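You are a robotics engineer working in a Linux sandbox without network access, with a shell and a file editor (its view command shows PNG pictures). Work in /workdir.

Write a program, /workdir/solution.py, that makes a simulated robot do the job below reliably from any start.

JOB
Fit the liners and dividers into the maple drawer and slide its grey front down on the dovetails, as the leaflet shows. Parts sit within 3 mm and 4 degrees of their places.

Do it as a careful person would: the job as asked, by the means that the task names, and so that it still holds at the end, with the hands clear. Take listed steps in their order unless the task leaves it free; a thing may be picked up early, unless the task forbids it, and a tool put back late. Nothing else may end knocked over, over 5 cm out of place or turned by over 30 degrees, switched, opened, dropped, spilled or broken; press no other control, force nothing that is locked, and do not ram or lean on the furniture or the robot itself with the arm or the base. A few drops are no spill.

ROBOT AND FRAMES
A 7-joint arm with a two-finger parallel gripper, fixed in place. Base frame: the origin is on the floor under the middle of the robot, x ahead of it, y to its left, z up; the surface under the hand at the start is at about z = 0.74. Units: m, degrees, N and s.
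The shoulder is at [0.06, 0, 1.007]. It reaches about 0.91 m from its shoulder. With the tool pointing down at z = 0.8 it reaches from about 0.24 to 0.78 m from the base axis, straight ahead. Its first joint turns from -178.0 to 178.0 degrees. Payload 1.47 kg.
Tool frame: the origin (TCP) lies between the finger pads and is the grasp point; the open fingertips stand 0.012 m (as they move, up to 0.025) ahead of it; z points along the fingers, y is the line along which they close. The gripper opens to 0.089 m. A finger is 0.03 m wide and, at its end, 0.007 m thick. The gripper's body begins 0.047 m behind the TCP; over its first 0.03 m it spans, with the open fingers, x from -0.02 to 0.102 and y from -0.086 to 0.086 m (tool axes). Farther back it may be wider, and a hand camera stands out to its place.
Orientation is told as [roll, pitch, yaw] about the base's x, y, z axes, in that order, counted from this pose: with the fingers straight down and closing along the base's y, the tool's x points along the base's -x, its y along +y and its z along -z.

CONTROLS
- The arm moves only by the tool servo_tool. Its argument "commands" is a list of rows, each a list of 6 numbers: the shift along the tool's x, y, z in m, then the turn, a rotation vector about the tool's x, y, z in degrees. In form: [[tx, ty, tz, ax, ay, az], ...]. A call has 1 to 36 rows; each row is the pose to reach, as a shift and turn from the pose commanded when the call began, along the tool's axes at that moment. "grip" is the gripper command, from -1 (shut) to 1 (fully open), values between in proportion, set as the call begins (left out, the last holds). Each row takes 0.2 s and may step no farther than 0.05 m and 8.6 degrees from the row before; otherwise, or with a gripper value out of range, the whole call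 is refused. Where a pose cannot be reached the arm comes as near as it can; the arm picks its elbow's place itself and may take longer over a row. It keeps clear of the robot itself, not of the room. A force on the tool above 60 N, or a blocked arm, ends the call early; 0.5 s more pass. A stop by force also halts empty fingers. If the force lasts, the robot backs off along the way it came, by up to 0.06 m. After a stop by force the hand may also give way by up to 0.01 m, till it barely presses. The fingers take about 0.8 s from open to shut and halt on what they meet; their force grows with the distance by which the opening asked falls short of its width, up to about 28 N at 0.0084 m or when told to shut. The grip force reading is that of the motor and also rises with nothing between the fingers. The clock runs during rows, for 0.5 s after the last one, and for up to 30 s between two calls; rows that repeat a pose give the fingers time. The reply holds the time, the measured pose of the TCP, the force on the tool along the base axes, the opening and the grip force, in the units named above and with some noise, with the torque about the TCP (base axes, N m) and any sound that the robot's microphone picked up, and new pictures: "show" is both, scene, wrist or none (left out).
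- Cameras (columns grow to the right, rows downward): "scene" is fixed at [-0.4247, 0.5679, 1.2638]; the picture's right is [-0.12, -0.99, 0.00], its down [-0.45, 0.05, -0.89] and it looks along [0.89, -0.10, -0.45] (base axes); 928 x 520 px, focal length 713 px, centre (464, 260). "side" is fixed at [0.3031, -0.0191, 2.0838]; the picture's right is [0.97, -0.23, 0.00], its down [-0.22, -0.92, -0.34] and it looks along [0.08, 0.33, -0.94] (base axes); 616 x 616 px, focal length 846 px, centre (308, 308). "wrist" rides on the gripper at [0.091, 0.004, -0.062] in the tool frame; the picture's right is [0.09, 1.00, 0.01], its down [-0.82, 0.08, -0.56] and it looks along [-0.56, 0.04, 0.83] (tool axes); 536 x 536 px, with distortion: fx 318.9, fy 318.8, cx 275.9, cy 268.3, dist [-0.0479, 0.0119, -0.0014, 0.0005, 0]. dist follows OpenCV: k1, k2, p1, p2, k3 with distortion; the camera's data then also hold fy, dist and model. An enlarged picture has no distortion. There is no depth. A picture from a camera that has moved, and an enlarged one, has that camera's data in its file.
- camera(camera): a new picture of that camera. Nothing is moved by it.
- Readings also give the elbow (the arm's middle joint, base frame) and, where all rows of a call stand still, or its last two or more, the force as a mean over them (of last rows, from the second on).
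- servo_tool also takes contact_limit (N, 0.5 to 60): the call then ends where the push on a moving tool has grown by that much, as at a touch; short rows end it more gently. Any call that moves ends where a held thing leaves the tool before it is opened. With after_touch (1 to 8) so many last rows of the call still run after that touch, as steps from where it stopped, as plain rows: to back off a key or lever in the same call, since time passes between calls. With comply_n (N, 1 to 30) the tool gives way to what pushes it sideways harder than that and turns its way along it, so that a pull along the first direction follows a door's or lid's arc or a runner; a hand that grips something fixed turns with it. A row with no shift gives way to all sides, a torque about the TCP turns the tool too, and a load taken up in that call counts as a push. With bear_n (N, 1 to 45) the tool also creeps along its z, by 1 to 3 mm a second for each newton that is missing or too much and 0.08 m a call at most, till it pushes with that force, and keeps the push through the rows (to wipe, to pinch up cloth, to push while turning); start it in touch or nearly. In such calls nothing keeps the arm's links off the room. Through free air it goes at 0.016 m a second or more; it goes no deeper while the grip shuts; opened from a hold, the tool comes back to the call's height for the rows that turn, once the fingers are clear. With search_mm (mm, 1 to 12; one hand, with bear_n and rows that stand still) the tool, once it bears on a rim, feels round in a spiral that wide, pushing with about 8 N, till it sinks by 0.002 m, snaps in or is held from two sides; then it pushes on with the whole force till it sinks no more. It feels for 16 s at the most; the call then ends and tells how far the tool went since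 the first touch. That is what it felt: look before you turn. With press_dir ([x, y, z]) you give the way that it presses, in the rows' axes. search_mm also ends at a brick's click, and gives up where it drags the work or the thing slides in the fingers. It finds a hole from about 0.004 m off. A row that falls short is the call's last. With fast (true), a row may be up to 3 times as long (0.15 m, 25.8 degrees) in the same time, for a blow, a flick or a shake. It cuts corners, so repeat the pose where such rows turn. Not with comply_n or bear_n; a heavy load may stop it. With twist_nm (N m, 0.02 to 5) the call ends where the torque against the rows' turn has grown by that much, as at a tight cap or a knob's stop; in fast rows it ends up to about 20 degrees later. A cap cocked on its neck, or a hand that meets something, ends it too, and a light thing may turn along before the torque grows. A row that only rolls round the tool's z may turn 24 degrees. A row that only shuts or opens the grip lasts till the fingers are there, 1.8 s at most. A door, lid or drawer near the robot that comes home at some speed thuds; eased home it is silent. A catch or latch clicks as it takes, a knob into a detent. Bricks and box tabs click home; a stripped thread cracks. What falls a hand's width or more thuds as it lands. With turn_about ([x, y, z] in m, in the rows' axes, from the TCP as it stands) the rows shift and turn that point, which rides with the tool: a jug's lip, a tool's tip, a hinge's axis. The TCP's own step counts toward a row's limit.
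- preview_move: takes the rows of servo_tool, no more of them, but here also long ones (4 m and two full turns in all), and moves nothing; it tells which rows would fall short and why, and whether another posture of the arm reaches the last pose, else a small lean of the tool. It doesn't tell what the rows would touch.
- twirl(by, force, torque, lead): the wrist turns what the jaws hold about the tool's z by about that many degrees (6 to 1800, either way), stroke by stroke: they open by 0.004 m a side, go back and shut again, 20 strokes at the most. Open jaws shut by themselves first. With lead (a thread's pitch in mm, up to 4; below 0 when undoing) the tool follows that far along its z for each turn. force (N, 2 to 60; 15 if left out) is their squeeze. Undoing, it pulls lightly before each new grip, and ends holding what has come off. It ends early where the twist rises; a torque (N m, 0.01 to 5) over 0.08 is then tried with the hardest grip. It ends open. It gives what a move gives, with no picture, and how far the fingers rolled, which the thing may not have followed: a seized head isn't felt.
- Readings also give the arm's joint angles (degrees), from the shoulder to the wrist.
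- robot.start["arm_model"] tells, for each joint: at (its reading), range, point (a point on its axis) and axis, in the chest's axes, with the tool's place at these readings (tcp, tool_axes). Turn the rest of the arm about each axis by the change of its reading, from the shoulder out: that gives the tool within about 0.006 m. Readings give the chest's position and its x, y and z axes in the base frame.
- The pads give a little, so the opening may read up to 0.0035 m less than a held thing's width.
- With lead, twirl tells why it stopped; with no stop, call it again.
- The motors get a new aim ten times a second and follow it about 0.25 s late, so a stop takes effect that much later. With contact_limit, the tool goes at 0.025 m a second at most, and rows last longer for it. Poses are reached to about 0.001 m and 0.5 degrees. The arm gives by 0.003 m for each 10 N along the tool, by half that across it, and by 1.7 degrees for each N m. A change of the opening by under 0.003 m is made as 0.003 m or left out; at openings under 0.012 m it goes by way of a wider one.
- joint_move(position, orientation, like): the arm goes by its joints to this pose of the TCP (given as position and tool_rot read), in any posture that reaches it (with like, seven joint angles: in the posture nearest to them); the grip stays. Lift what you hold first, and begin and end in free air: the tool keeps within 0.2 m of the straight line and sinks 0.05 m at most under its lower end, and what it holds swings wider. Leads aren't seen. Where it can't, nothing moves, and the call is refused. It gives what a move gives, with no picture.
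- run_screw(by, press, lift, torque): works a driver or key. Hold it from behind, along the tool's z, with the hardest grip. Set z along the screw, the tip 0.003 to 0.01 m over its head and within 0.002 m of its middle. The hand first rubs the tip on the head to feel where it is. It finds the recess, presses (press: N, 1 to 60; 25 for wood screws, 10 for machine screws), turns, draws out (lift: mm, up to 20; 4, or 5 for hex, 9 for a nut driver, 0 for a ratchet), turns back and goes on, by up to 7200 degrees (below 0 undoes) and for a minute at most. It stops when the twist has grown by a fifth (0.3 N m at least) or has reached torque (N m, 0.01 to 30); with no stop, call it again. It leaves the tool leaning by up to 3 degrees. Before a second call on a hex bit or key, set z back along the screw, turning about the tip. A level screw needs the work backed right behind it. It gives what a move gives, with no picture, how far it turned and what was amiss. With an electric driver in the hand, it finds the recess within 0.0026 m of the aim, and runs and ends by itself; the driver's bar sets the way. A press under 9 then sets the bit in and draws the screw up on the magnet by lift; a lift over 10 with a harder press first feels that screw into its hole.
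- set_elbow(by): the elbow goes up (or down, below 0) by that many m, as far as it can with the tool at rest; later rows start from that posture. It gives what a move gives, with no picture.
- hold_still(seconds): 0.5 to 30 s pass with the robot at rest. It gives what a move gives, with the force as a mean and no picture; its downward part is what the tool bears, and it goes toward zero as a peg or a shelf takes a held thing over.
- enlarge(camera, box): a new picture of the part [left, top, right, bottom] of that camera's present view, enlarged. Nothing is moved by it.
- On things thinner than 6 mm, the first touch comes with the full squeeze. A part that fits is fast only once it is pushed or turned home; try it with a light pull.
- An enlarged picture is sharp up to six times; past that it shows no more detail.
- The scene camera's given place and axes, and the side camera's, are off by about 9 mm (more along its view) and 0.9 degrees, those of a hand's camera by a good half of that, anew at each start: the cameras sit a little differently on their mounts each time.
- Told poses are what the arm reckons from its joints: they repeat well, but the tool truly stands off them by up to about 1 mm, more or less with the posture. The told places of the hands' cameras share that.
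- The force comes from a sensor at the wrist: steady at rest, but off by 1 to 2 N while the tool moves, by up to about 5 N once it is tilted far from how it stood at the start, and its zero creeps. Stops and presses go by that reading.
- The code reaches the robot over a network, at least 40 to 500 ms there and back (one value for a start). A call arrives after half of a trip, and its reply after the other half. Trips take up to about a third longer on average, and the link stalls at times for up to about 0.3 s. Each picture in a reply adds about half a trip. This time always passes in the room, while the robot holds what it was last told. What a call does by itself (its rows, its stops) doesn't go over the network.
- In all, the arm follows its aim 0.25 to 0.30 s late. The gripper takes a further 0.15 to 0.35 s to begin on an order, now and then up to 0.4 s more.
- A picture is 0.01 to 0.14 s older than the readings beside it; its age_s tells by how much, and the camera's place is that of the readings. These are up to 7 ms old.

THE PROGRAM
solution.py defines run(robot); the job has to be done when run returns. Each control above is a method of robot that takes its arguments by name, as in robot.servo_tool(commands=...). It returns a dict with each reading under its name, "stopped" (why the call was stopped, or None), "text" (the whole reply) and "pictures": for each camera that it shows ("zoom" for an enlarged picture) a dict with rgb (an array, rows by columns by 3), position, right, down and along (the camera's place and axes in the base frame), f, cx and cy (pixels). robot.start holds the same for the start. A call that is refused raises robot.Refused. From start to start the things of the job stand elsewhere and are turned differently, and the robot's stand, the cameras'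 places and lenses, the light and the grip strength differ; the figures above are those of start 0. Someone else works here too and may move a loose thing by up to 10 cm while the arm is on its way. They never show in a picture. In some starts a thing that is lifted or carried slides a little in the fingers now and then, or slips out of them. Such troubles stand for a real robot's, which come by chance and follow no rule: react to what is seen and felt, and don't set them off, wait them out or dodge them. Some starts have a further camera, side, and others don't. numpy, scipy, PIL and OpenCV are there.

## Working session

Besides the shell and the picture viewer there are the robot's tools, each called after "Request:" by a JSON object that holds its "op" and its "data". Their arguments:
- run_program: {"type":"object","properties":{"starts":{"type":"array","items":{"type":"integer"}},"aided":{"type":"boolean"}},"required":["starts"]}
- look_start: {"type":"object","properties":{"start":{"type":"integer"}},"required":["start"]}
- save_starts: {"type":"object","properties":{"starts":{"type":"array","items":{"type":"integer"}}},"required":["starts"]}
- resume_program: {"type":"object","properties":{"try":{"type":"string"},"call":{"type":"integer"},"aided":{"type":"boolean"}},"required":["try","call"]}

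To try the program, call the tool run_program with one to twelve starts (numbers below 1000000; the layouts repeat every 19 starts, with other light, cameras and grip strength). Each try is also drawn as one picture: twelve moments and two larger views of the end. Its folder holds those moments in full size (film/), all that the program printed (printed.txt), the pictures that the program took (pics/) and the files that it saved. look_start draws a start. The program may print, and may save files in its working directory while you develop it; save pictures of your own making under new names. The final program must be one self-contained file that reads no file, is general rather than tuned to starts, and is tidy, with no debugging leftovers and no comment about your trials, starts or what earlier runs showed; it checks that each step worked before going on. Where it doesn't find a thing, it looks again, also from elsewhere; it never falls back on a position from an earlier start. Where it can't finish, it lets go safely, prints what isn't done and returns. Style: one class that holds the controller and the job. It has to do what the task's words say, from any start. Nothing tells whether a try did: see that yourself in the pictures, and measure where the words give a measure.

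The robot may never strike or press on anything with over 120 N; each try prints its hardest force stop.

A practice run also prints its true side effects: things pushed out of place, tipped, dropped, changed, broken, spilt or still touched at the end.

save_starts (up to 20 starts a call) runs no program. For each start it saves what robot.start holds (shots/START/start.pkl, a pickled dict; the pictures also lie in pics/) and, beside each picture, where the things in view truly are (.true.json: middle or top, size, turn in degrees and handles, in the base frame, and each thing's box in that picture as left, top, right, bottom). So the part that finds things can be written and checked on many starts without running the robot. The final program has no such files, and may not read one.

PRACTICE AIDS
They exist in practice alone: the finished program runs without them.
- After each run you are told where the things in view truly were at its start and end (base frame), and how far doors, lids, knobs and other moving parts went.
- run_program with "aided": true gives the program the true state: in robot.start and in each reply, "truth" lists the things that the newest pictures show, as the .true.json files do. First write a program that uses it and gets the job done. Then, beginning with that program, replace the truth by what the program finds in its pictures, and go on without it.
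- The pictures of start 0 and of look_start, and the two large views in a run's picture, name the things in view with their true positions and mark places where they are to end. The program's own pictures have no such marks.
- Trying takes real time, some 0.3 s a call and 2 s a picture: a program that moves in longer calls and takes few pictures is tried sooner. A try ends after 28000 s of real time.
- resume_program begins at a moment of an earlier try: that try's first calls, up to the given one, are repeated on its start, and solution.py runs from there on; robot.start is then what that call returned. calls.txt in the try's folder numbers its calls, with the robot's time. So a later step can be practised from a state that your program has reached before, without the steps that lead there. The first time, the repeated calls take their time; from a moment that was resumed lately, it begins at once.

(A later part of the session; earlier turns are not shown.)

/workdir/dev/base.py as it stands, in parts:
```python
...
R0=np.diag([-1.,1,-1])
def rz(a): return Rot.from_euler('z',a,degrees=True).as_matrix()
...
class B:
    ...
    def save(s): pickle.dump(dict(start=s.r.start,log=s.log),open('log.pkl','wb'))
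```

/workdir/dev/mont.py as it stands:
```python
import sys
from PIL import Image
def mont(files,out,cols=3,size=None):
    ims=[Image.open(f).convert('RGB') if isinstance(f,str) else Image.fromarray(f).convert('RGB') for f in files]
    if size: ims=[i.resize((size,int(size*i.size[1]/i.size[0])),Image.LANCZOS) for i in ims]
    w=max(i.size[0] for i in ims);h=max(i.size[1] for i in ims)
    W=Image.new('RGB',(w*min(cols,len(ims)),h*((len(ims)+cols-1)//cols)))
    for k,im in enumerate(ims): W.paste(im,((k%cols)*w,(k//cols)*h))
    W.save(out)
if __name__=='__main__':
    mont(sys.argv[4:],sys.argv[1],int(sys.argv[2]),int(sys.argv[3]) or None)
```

View /workdir/pics/m.png

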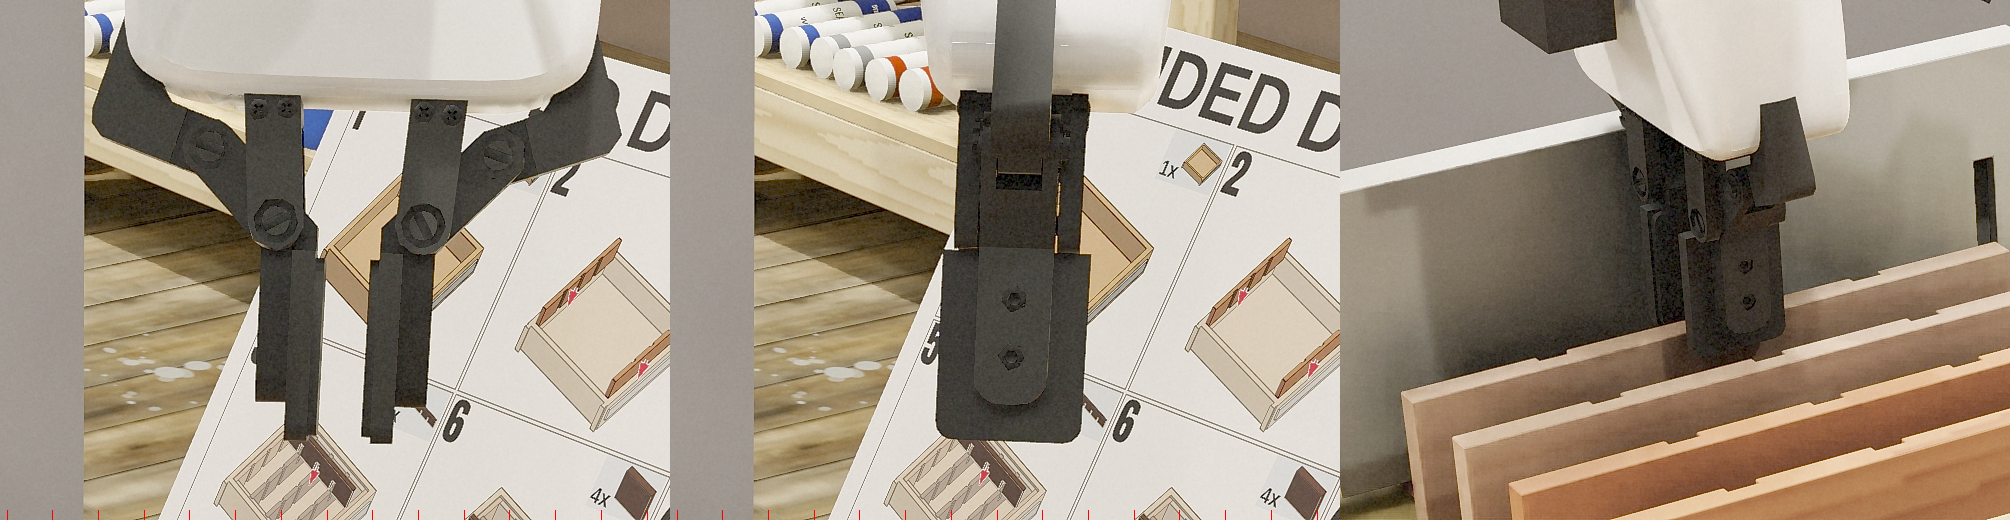

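```bash
cd /workdir && cat > dev/cal0.py <<'EOF'
import sys; sys.path.insert(0,'dev')
import pickle,numpy as np,cv2
from scipy.optimize import least_squares
from scipy.ndimage import gaussian_filter1d
from base import *
from mont import mont
np.set_printoptions(precision=3,suppress=True,linewidth=200)
class Shot:
    def __init__(s,w):
        s.rgb=w['rgb']; s.im=w['rgb'].astype('f'); s.p=w['position']*1000
        u,_,v=np.linalg.svd(np.array([w['right'],w['down'],w['along']]).T); s.R=u@v
        s.K=np.array([[w['f'],0,w['cx']],[0,w.get('fy',w['f']),w['cy']],[0,0,1]]); s.d=np.array(w.get('dist',np.zeros(5)),float)
    def cam(s,he): return s.p+s.R@he[:3], s.R@Rot.from_rotvec(he[3:6],degrees=True).as_matrix()
    def proj(s,X,he):
        p,R=s.cam(he); c=(X-p)@R; x=c[...,0]/c[...,2];y=c[...,1]/c[...,2]; r=x*x+y*y;k1,k2,p1,p2,k3=s.d
        g=1+k1*r+k2*r*r
        return np.stack([(x*g+2*p1*x*y+p2*(r+2*x*x))*s.K[0,0]+s.K[0,2]+OFF,(y*g+p1*(r+2*y*y)+2*p2*x*y)*s.K[1,1]+s.K[1,2]+OFF],-1)
    def sample(s,X,he):
        uv=s.proj(X,he).astype('f'); sh=uv.shape[:-1]; uv=uv.reshape(-1,sh[-1],2)
        return cv2.remap(s.im,uv[...,0],uv[...,1],cv2.INTER_CUBIC,borderValue=(np.nan,)*3).reshape(sh+(3,))
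OFF=0
def ortho(s,he,c,yaw,hx,hy,res):
    x=np.arange(-hx,hx+1e-6,res);y=np.arange(hy,-hy-1e-6,-res); R=rz(yaw)
    return np.nan_to_num(s.sample(np.array(c)+x[None,:,None]*R[:,0]+y[:,None,None]*R[:,1],he)).clip(0,255).astype('uint8')
if __name__=='__main__':
    D=pickle.load(open('runs/006_start5/log.pkl','rb'));L=[l for l in D['log'] if l['tag']=='cal']
    S=[Shot(l['pictures']['wrist']) for l in L]
    for l,s in zip(L,S):
        R=Rot.from_euler('xyz',l['tool_rot'],degrees=True).as_matrix()@R0
        print((np.array(l['position'])-l['cmd'][0])*1000,Rot.from_matrix(l['cmd'][1].T@R).as_rotvec(degrees=True),R.T@(s.p-np.array(l['position'])*1000),Rot.from_matrix(R.T@s.R).as_rotvec(degrees=True),l['joint angles'])
    x=np.r_[np.zeros(6),416,30,802,-84,126,114.5,115,103.5]
    lines=[(ax,sg,k) for ax in (0,1) for sg in (1,-1) for k in (0,1)]
    def fit(x,idx,reaches):
      for reach in reaches:
        obs=[]
        for i in idx:
            s=S[i]
            for ax,sg,k in lines:
                R=rz(x[9]); n=R[:,ax]*sg; t=R[:,1-ax]; j=10+ax*2+k
                mids=x[6:9]+n*x[j]+t*np.linspace(-90,90,10)[:,None]
                o=np.arange(-reach-2,reach+2.01,0.2)
                P=s.sample(mids[:,None,None]+t*np.linspace(-9,9,13)[None,:,None,None]+n*o[None,None,:,None],x[:6])
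                g=np.linalg.norm(gaussian_filter1d(P.mean(1),2,axis=1,order=1),axis=2)
                for m in range(10):
                    if np.isnan(g[m]).any() or P[m].max(-1).min()<25: continue
                    a=np.argmax(g[m,10:-10])+10
                    if g[m,a]<g[m,a-1] or g[m,a]<g[m,a+1] or g[m,a]<1.5: continue
                    d=o[a]+0.2*0.5*(g[m,a-1]-g[m,a+1])/(g[m,a-1]-2*g[m,a]+g[m,a+1])
                    p,Rc=s.cam(x[:6]); obs.append(np.r_[i,ax,sg,j,(mids[m]+n*d-p)@Rc])
        obs=np.array(obs); I=obs[:,0].astype(int); AX=obs[:,1].astype(int); J=obs[:,3].astype(int)
        def res(x):
            C=[s.cam(x[:6]) for s in S]; p=np.array([c[0] for c in C])[I]; d=np.einsum('nij,nj->ni',np.array([c[1] for c in C])[I],obs[:,4:])
            q=(p+d*((x[8]-p[:,2])/d[:,2])[:,None]-x[6:9])@rz(x[9])
            return np.r_[q[np.arange(len(q)),AX]*obs[:,2]-x[J],x[:3]/3*0.3,x[3:6]/0.3*0.3]
        r=least_squares(res,x,loss='cauchy',f_scale=0.3); x=r.x
      e=r.fun[:-6]
      print(len(e),np.median(abs(e)).round(3),x)
      return x,e,obs
    x,e,obs=fit(x,range(12),(5,4,2,1.5,1.2))
    for i in range(12): print(i,np.array([np.median(e[m]) if (m:=(obs[:,0]==i)&(obs[:,1]==ax)&(obs[:,2]==sg)&(obs[:,3]==10+2*ax+k)).any() else 9 for ax,sg,k in lines]).round(2))
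    fit(x,range(10),(1.2,));fit(x,[0,1,2,3,6,7,8],(1.2,));fit(x,[0,1,2,3,10,11],(1.2,));fit(x,range(4,12),(1.2,))
    np.save('dev/x5.npy',x)
    mont([S[i].rgb for i in (0,1,6,8,9,10)],'pics/m.png',3,400)
EOF
python3 dev/cal0.py
```

```text
[0.1 0.  0.3] [ 0.2   -0.1    0.117] [ 92.205  -3.765 -61.848] [-25.618 -20.465  91.531] [3.3, -23.2, 1.3, 133.8, 0.5, 69.2, 134.7]
[-0.1  0.   0. ] [0.    0.    0.117] [ 92.043  -3.714 -61.9  ] [-25.622 -20.455  91.572] [16.8, -23.5, -10.3, 133.8, -4.4, 69.4, 49.1]
[-0.2  0.2  0.2] [-0.1   -0.     0.017] [ 92.419  -3.627 -61.806] [-25.766 -20.545  91.595] [33.1, -25.6, -24.1, 133.6, -10.9, 70.3, -35.0]
[ 0.  -0.1  0. ] [-0.    -0.1   -0.083] [ 92.177  -3.586 -61.761] [-25.674 -20.586  91.57 ] [52.6, -31.3, -39.7, 133.0, -20.3, 73.1, -116.5]
[-0.219 -0.441 -0.1  ] [ 0.     0.2   -0.183] [ 92.18   -3.599 -61.879] [-25.65  -20.63   91.574] [50.7, -9.7, -36.3, 111.3, -5.7, 76.6, -78.9]
[ 0.116 -0.006  0.2  ] [ 0.1   -0.1   -0.083] [ 91.733  -3.676 -61.854] [-25.748 -20.604  91.598] [46.9, -43.0, -21.9, 136.1, -14.9, 85.1, -63.0]
[-0.421 -0.352 -0.2  ] [ 0.1   -0.    -0.183] [ 92.271  -3.78  -61.793] [-25.783 -20.471  91.623] [24.4, -13.0, -29.1, 106.7, -6.3, 84.8, -8.4]
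[-0.126 -0.245 -0.4  ] [ 0.1   -0.    -0.183] [ 91.972  -3.807 -62.193] [-25.748 -20.469  91.597] [34.9, -11.6, -14.3, 106.7, -2.8, 84.5, 16.1]
[ 0.106 -0.019  0.   ] [ 0.1   -0.    -0.183] [ 92.081  -3.897 -61.993] [-25.764 -20.472  91.594] [27.6, -13.6, -21.9, 138.0, -6.1, 54.8, 4.7]
[-0.019 -0.006  0.1  ] [-0.    -0.1   -0.183] [ 92.163  -3.672 -62.161] [-25.636 -20.393  91.619] [14.0, -18.9, -13.4, 143.2, -5.1, 55.3, 89.2]
[ 0.159 -0.159  0.2  ] [-0.008 -0.1    0.015] [ 92.285  -3.698 -61.826] [-25.61  -20.514  91.622] [17.0, -13.8, 10.2, 132.5, -26.1, 74.7, 121.9]
[-0.159  0.359 -0.3  ] [0.092 0.    0.015] [ 92.169  -3.631 -61.903] [-25.701 -20.636  91.541] [60.0, -42.8, -66.5, 133.6, -9.2, 69.1, -90.0]
389 0.261 [  0.35    4.32    7.215   0.272  -0.014  -0.168 416.675  29.38  808.888 -84.262 121.465 111.254 108.384  98.241]
0 [9.   9.   0.17 9.   9.   9.   0.13 0.18]
1 [-0.31 -0.04 -0.51  0.18  9.   -1.23 -0.25  9.  ]
2 [-1.02  9.    9.    0.15  9.   -0.27  9.    0.12]
3 [ 9.    0.28 -0.22 -0.06 -0.03 -0.01 -1.07 -0.32]
4 [ 9.   -0.85  9.   -0.83 -0.07  9.    9.   -0.25]
5 [ 9.   -0.71  9.    0.01  0.19  0.19 -1.05 -1.1 ]
6 [ 9.    9.    0.41  0.1   0.1   0.76  0.81 -0.01]
7 [ 9.    9.    0.1  -0.13 -0.04  9.    0.74  0.28]
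8 [ 0.05  9.    0.08 -0.65  9.    9.    9.    9.  ]
9 [ 0.57  0.55  9.    0.38 -0.58  9.   -0.08  0.38]
10 [-0.01 -0.07  9.    0.89 -0.05  0.11 -0.54  9.  ]
11 [9.   0.58 0.11 0.04 9.   0.69 9.   9.  ]
316 0.229 [-14.396 -92.525 181.513   0.34    0.109  -0.134 416.929  29.071 609.018 -84.307 121.322 111.199 108.194  98.086]
205 0.137 [ -0.263   6.331   0.873   0.115   0.156  -0.181 416.466  29.325 814.802 -84.2   121.67  111.648 108.822  98.539]
192 0.074 [ -1.906   2.795  18.471  -0.091   0.389  -0.226 416.481  29.425 816.951 -84.066 112.525 103.188 100.513  91.124]
266 0.205 [ -0.617   4.887   8.315   0.403   0.103  -0.184 416.909  29.477 808.181 -84.166 121.512 111.177 107.94   98.21 ]
```

View /workdir/pics/m.png

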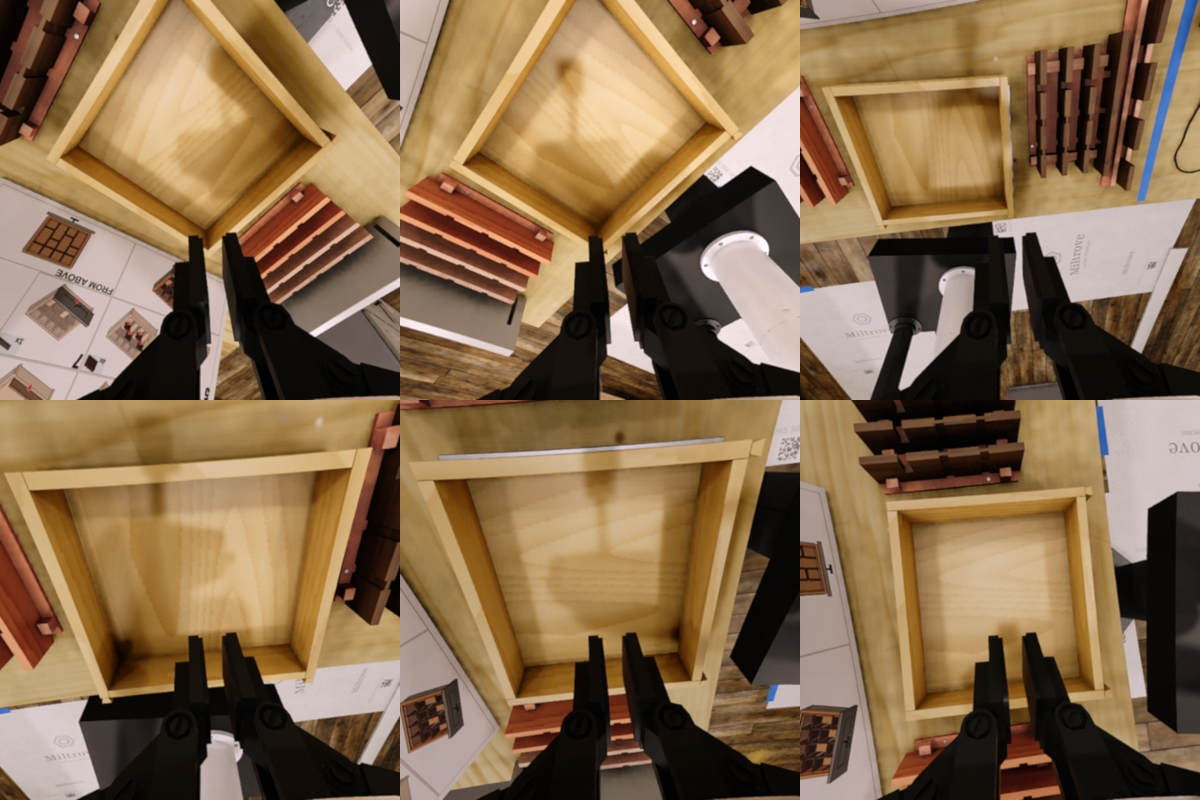

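```bash
cd /workdir && python3 - <<'EOF'
import sys; sys.path.insert(0,'dev')
from cal0 import *
D=pickle.load(open('runs/006_start5/log.pkl','rb'));L=[l for l in D['log'] if l['tag']=='cal']
S=[Shot(l['pictures']['wrist']) for l in L]
ims=[]
for i in (8,9,10):
    im=ortho(S[i],np.zeros(6),[416,30,802],-84,150,150,0.6)
    for a,b in((126,115),(114.5,103.5)):
        for sx in(1,-1):
            for sy in (1,-1): cv2.drawMarker(im,(int(250+sx*a/.6),int(250+sy*b/.6)),(0,0,255),0,14)
    ims.append(im)
mont(ims,'pics/m.png',3)
EOF
```

```text
(no output)
```

View /workdir/pics/m.png

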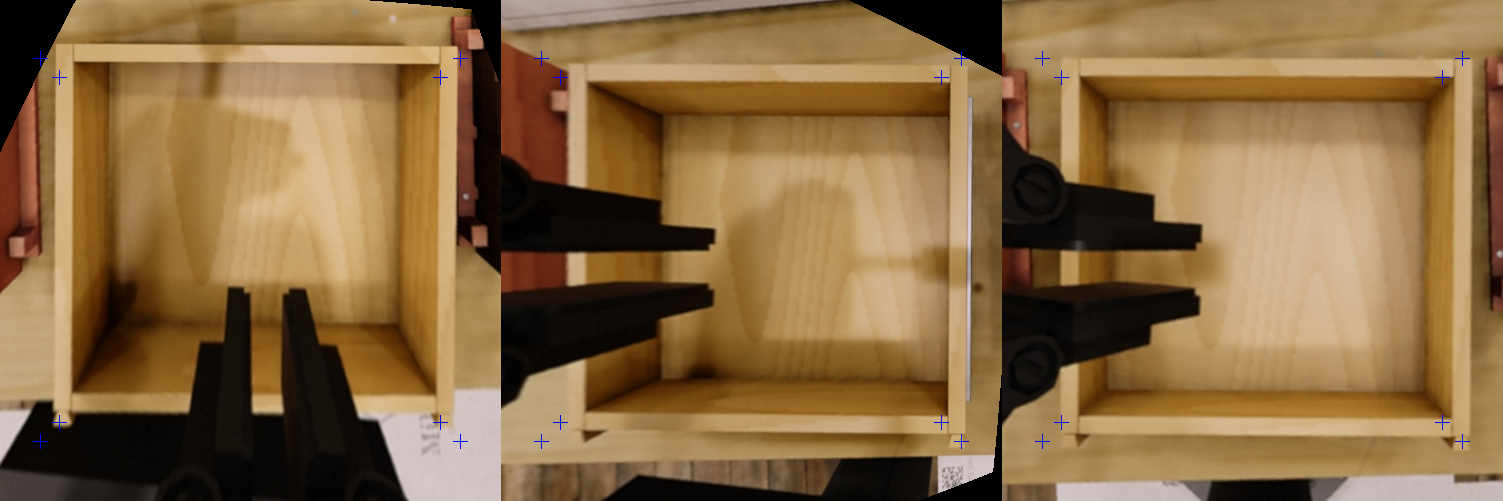

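```bash
cd /workdir && python3 - <<'EOF'
s=open('dev/cal0.py').read()
s=s.replace("x=np.r_[np.zeros(6),416,30,802,-84,126,114.5,115,103.5]","""x=np.r_[np.zeros(6),416,30,802,-84,126,114.5,115,103.5]
    def match(s,c,yaw):
        im=np.log(ortho(s,np.zeros(6),c,yaw,170,170,1.0)[::-1]+20.)
        ev=[]
        for ax in (1,0):
            g=np.linalg.norm(gaussian_filter1d(gaussian_filter1d(im,1,axis=ax,order=1),4,axis=1-ax),axis=2); g=g/(g+0.03)
            ev.append(g[80:260].mean(0) if ax==1 else g[:,80:260].mean(1))
        best=(0,)
        o=np.arange(-20,20,0.5)
        for k in np.arange(0.92,1.08,0.004):
            sc=[sum(np.interp(170+o+k*a*sg,np.arange(341),e) for a in d for sg in (1,-1)) for e,d in zip(ev,((126,114.5),(115,103.5)))]
            t=sc[0].max()+sc[1].max()
            if t>best[0]: best=(t,k,o[sc[0].argmax()],o[sc[1].argmax()])
        return best
    cor=np.array([[126,115,0],[-126,115,0],[-126,-115,0],[126,-115,0]])
    M=[match(s,x[6:9],-84) for s in S]; print(np.array(M))
    uv=[s.proj(x[6:9]+(cor*m[1]+[m[2],m[3],0])@rz(-84).T,np.zeros(6)) for s,m in zip(S,M)]
    r=least_squares(lambda y:np.concatenate([(s.proj(y[6:9]+cor*y[10]@rz(y[9]).T,y)-u).ravel() for s,u in zip(S,uv)]+[y[:3]/4,y[3:6]/0.4]),np.r_[x[:10],1],loss='cauchy')
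    print(r.x); x=np.r_[r.x[:10],x[10:]*r.x[10]]
""").replace("(5,4,2,1.5,1.2)","(3,2,1.5,1.2)").replace("np.r_[q[np.arange(len(q)),AX]*obs[:,2]-x[J],","np.r_[(q[np.arange(len(q)),AX]*obs[:,2]-x[J])*126/x[10],")
open('dev/cal0.py','w').write(s)
EOF
python3 dev/cal0.py | tail -n +13
```

```text
[[ 6.77   0.968  4.    -2.5  ]
 [ 6.771  0.968  7.5    7.5  ]
 [ 6.773  0.972 -2.5   11.   ]
 [ 6.859  0.968 -6.     1.   ]
 [ 6.767  0.976 -7.5    8.   ]
 [ 6.735  0.972 -6.5    4.5  ]
 [ 6.728  0.976  5.    13.   ]
 [ 6.654  0.98  -0.5   12.   ]
 [ 6.538  0.956  2.5   13.   ]
 [ 6.384  0.96  10.     1.5  ]
 [ 6.723  0.984  8.     2.   ]
 [ 6.785  0.98  -7.     6.5  ]]
[ -2.566   7.464  -3.894  -0.017   0.219  -0.281 420.371  29.809 801.414 -83.67    0.997]
822 0.16 [ -2.817   6.395  -4.456  -0.221   0.236  -0.291 420.356  29.743 801.618 -84.066 125.263 114.209 114.943 104.06 ]
0 [-0.4   0.03  0.02 -0.12 -0.18 -0.11  0.2   0.22]
1 [-0.21  0.17  0.11 -0.07 -0.2  -0.01  0.21 -0.06]
2 [ 0.18 -0.14 -0.04  0.31  0.06  0.35  0.04 -0.25]
3 [ 0.38  0.22 -0.14  0.11  0.04  0.02 -0.13 -0.  ]
4 [ 0.77  0.2   0.02 -0.06 -0.02 -0.02  0.4   0.12]
5 [ 0.76  0.18  0.02 -0.07 -0.08  0.02  0.18  0.21]
6 [ 0.22  0.18 -0.15 -0.29 -0.22 -0.05 -0.07 -0.35]
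7 [ 0.2  -0.26 -0.16 -0.23 -0.01  0.27 -0.01 -0.32]
8 [-0.14 -0.04  0.24  0.33  0.09  0.07  0.17 -0.15]
9 [-0.03 -0.3   0.51 -0.16 -0.5  -0.26  0.31  0.16]
10 [-0.09  0.02  0.23  0.22  0.16  0.33 -0.17 -0.16]
11 [-0.07 -0.02  0.03  0.11 -0.01  0.09 -0.04 -0.04]
688 0.165 [ -3.185   4.356  -0.969  -0.235   0.239  -0.264 420.311  29.706 797.533 -84.093 125.302 114.206 114.98  104.093]
475 0.161 [ -2.844   3.506   0.631  -0.245   0.165  -0.278 420.382  29.772 795.913 -84.112 125.199 114.172 114.877 103.982]
408 0.116 [ -3.373   6.741  -4.025  -0.157   0.347  -0.37  420.392  29.777 801.783 -83.96  124.976 114.033 114.697 103.867]
554 0.16 [ -2.638   6.347  -4.514  -0.229   0.212  -0.275 420.383  29.744 801.677 -84.087 125.281 114.199 114.948 104.072]
```

```bash
cd /workdir && cat > dev/meas.py <<'EOF'
import sys; sys.path.insert(0,'dev')
from cal0 import *
from scipy.signal import find_peaks
x=np.load('dev/x5.npy');he=x[:6]
D=pickle.load(open('runs/005_start5/log.pkl','rb'));L=D['log'];T=D['start']['truth']
def peaks(prof,res,o,n=8):
    g=np.linalg.norm(gaussian_filter1d(prof,0.12/res,axis=0,order=1),axis=1)/res
    p,_=find_peaks(g); p=np.sort(p[np.argsort(-g[p])[:n]])
    return [(float(round(o+i*res,2)),int(g[i])) for i in p if g[i]>0.2*g[p].max()]
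ims=[]
for i in range(3,19):
    l=L[i]; s=Shot(l['pictures']['zoom']); t=[t for t in T if l['tag'] in t['name']][0]
    c=np.array(t['centre'])*1000; c[2]=794.9
    im=ortho(s,he,c,7.9,115,10,0.05)[::-1].astype(float)
    k=(i-3)%4
    im[im.sum(2)==0]=np.nan
    xs=[(-90,-70),(-20,-10),(30,40),(-70,-60)][k]
    a=lambda v:int((v+115)/.05)
    yp=peaks(im[:,a(xs[0]):a(xs[1])].mean(1)[60:340],.05,-7,3)
    print(l['tag'],k,'y',yp, peaks(im[:,a(70):a(90)].mean(1)[60:340],.05,-7,3) if k==0 else '')
    if k==0: print('   x',peaks(np.nan_to_num(im[150:210].mean(0)),.05,-115,6))
    else:
        x0=[0,0,50,-50][k]; pk=peaks(np.nan_to_num(im[250:275,a(x0-14):a(x0+14)].mean(0)),.05,x0-14,3); print('   x',pk, 'ygroove',peaks(im[:,a(x0-2):a(x0+1)].mean(1)[60:340],.05,-7,3))
s=Shot(L[1]['pictures']['zoom'])
c=x[6:9]+rz(x[9])@[120,-115,0]
im=ortho(s,he,c,x[9],15,15,0.05); print('cam',(s.cam(he)[0]-c)@rz(x[9]))
for k in range(-15,16):
    cv2.line(im,(300+k*20,0),(300+k*20,14 if k%5==0 else 6),(255,0,0));cv2.line(im,(0,300+k*20),(14 if k%5==0 else 6,300+k*20),(255,0,0))
mont([im,L[23]['pictures']['zoom']['rgb'][:,330:830],L[24]['pictures']['zoom']['rgb'][:,300:800]],'pics/m.png')
print([t for t in T if 'front' in t['name'] or 'cross' in t['name']])
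EOF
python3 dev/meas.py
```

```text
side liner 0 y [(-3.75, 84), (5.15, 141)] [(-4.35, 79), (4.6, 117)]
   x [(-114.55, 825), (114.25, 536)]
side liner 1 y [(-3.95, 238), (5.1, 406)] 
   x [(-5.35, 369), (4.8, 385)] ygroove [(-3.85, 120), (2.25, 371), (2.65, 172)]
side liner 2 y [(-4.75, 211), (4.4, 445)] 
   x [(43.4, 375), (53.6, 292)] ygroove [(-4.8, 219), (1.55, 360)]
side liner 3 y [(-4.4, 84), (-3.85, 349), (5.25, 416)] 
   x [(-53.6, 314), (-43.5, 350)] ygroove [(-3.85, 253), (2.4, 381)]
end liner 0 y [(-4.25, 143), (4.85, 149)] [(-4.8, 172), (4.4, 151)]
   x [(113.15, 631)]
end liner 1 y [(-4.7, 429), (4.45, 435)] 
   x [(-4.7, 405), (5.4, 361)] ygroove [(-4.75, 430), (1.65, 454)]
end liner 2 y [(-5.15, 406), (4.0, 424)] 
   x [(50.3, 439), (60.4, 299)] ygroove [(-5.2, 416), (3.95, 309)]
end liner 3 y [(-4.1, 406), (5.05, 451)] 
   x [(-60.05, 419), (-50.1, 525)] ygroove [(-4.15, 415), (2.25, 302), (4.95, 126)]
long 0 y [(-5.65, 99), (-4.8, 56), (3.95, 64)] [(-6.15, 122), (-5.3, 56), (3.3, 102)]
   x [(-114.6, 509), (96.25, 165), (114.0, 825)]
long 1 y [(-6.0, 350), (-5.55, 203), (3.55, 134)] 
   x [(-5.1, 66), (-4.7, 71), (5.55, 69)] ygroove [(-3.8, 103), (-2.65, 94), (0.6, 111)]
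long 2 y [(-5.35, 93), (-4.95, 143), (3.85, 161)] 
   x [(42.95, 116), (44.5, 57), (53.35, 108)] ygroove [(-4.15, 147), (-3.8, 109)]
long 3 y [(-5.65, 216), (-5.2, 153), (3.6, 126)] 
   x [(-53.15, 89), (-52.8, 48), (-42.6, 135)] ygroove [(-3.45, 98), (0.95, 127), (5.9, 429)]
cross 0 y [(-5.15, 52), (-4.3, 48), (4.6, 72)] [(-5.6, 68), (3.35, 50), (4.1, 65)]
   x [(-113.8, 753), (114.7, 726)]
cross 1 y [(-5.05, 250), (4.1, 184), (4.45, 142)] 
   x [(9.75, 18), (10.1, 21), (10.35, 19)] ygroove [(-5.1, 119), (-4.7, 107), (4.1, 164)]
cross 2 y [(-5.6, 173), (-5.2, 126), (3.4, 128)] 
   x [(39.35, 7), (55.35, 7), (60.9, 8)] ygroove [(-5.65, 120), (3.35, 127), (3.7, 97)]
cross 3 y [(-4.65, 159), (4.0, 103), (4.45, 82)] 
   x [(-49.9, 6), (-48.95, 7), (-36.9, 7)] ygroove [(-4.7, 163), (3.9, 98), (4.3, 133)]
cam [  4.544  -4.164 164.243]
[{'name': 'grey drawer front', 'centre': [0.413, 0.393, 0.797], 'size': [0.282, 0.044, 0.098], 'yaw': -172.0, 'tilt': 0, 'foot_top_z': [0.748, 0.846]}, {'name': 'cross divider', 'centre': [0.5, -0.254, 0.772], 'size': [0.214, 0.009, 0.046], 'yaw': 8.0, 'tilt': 0, 'foot_top_z': [0.748, 0.795]}]
```

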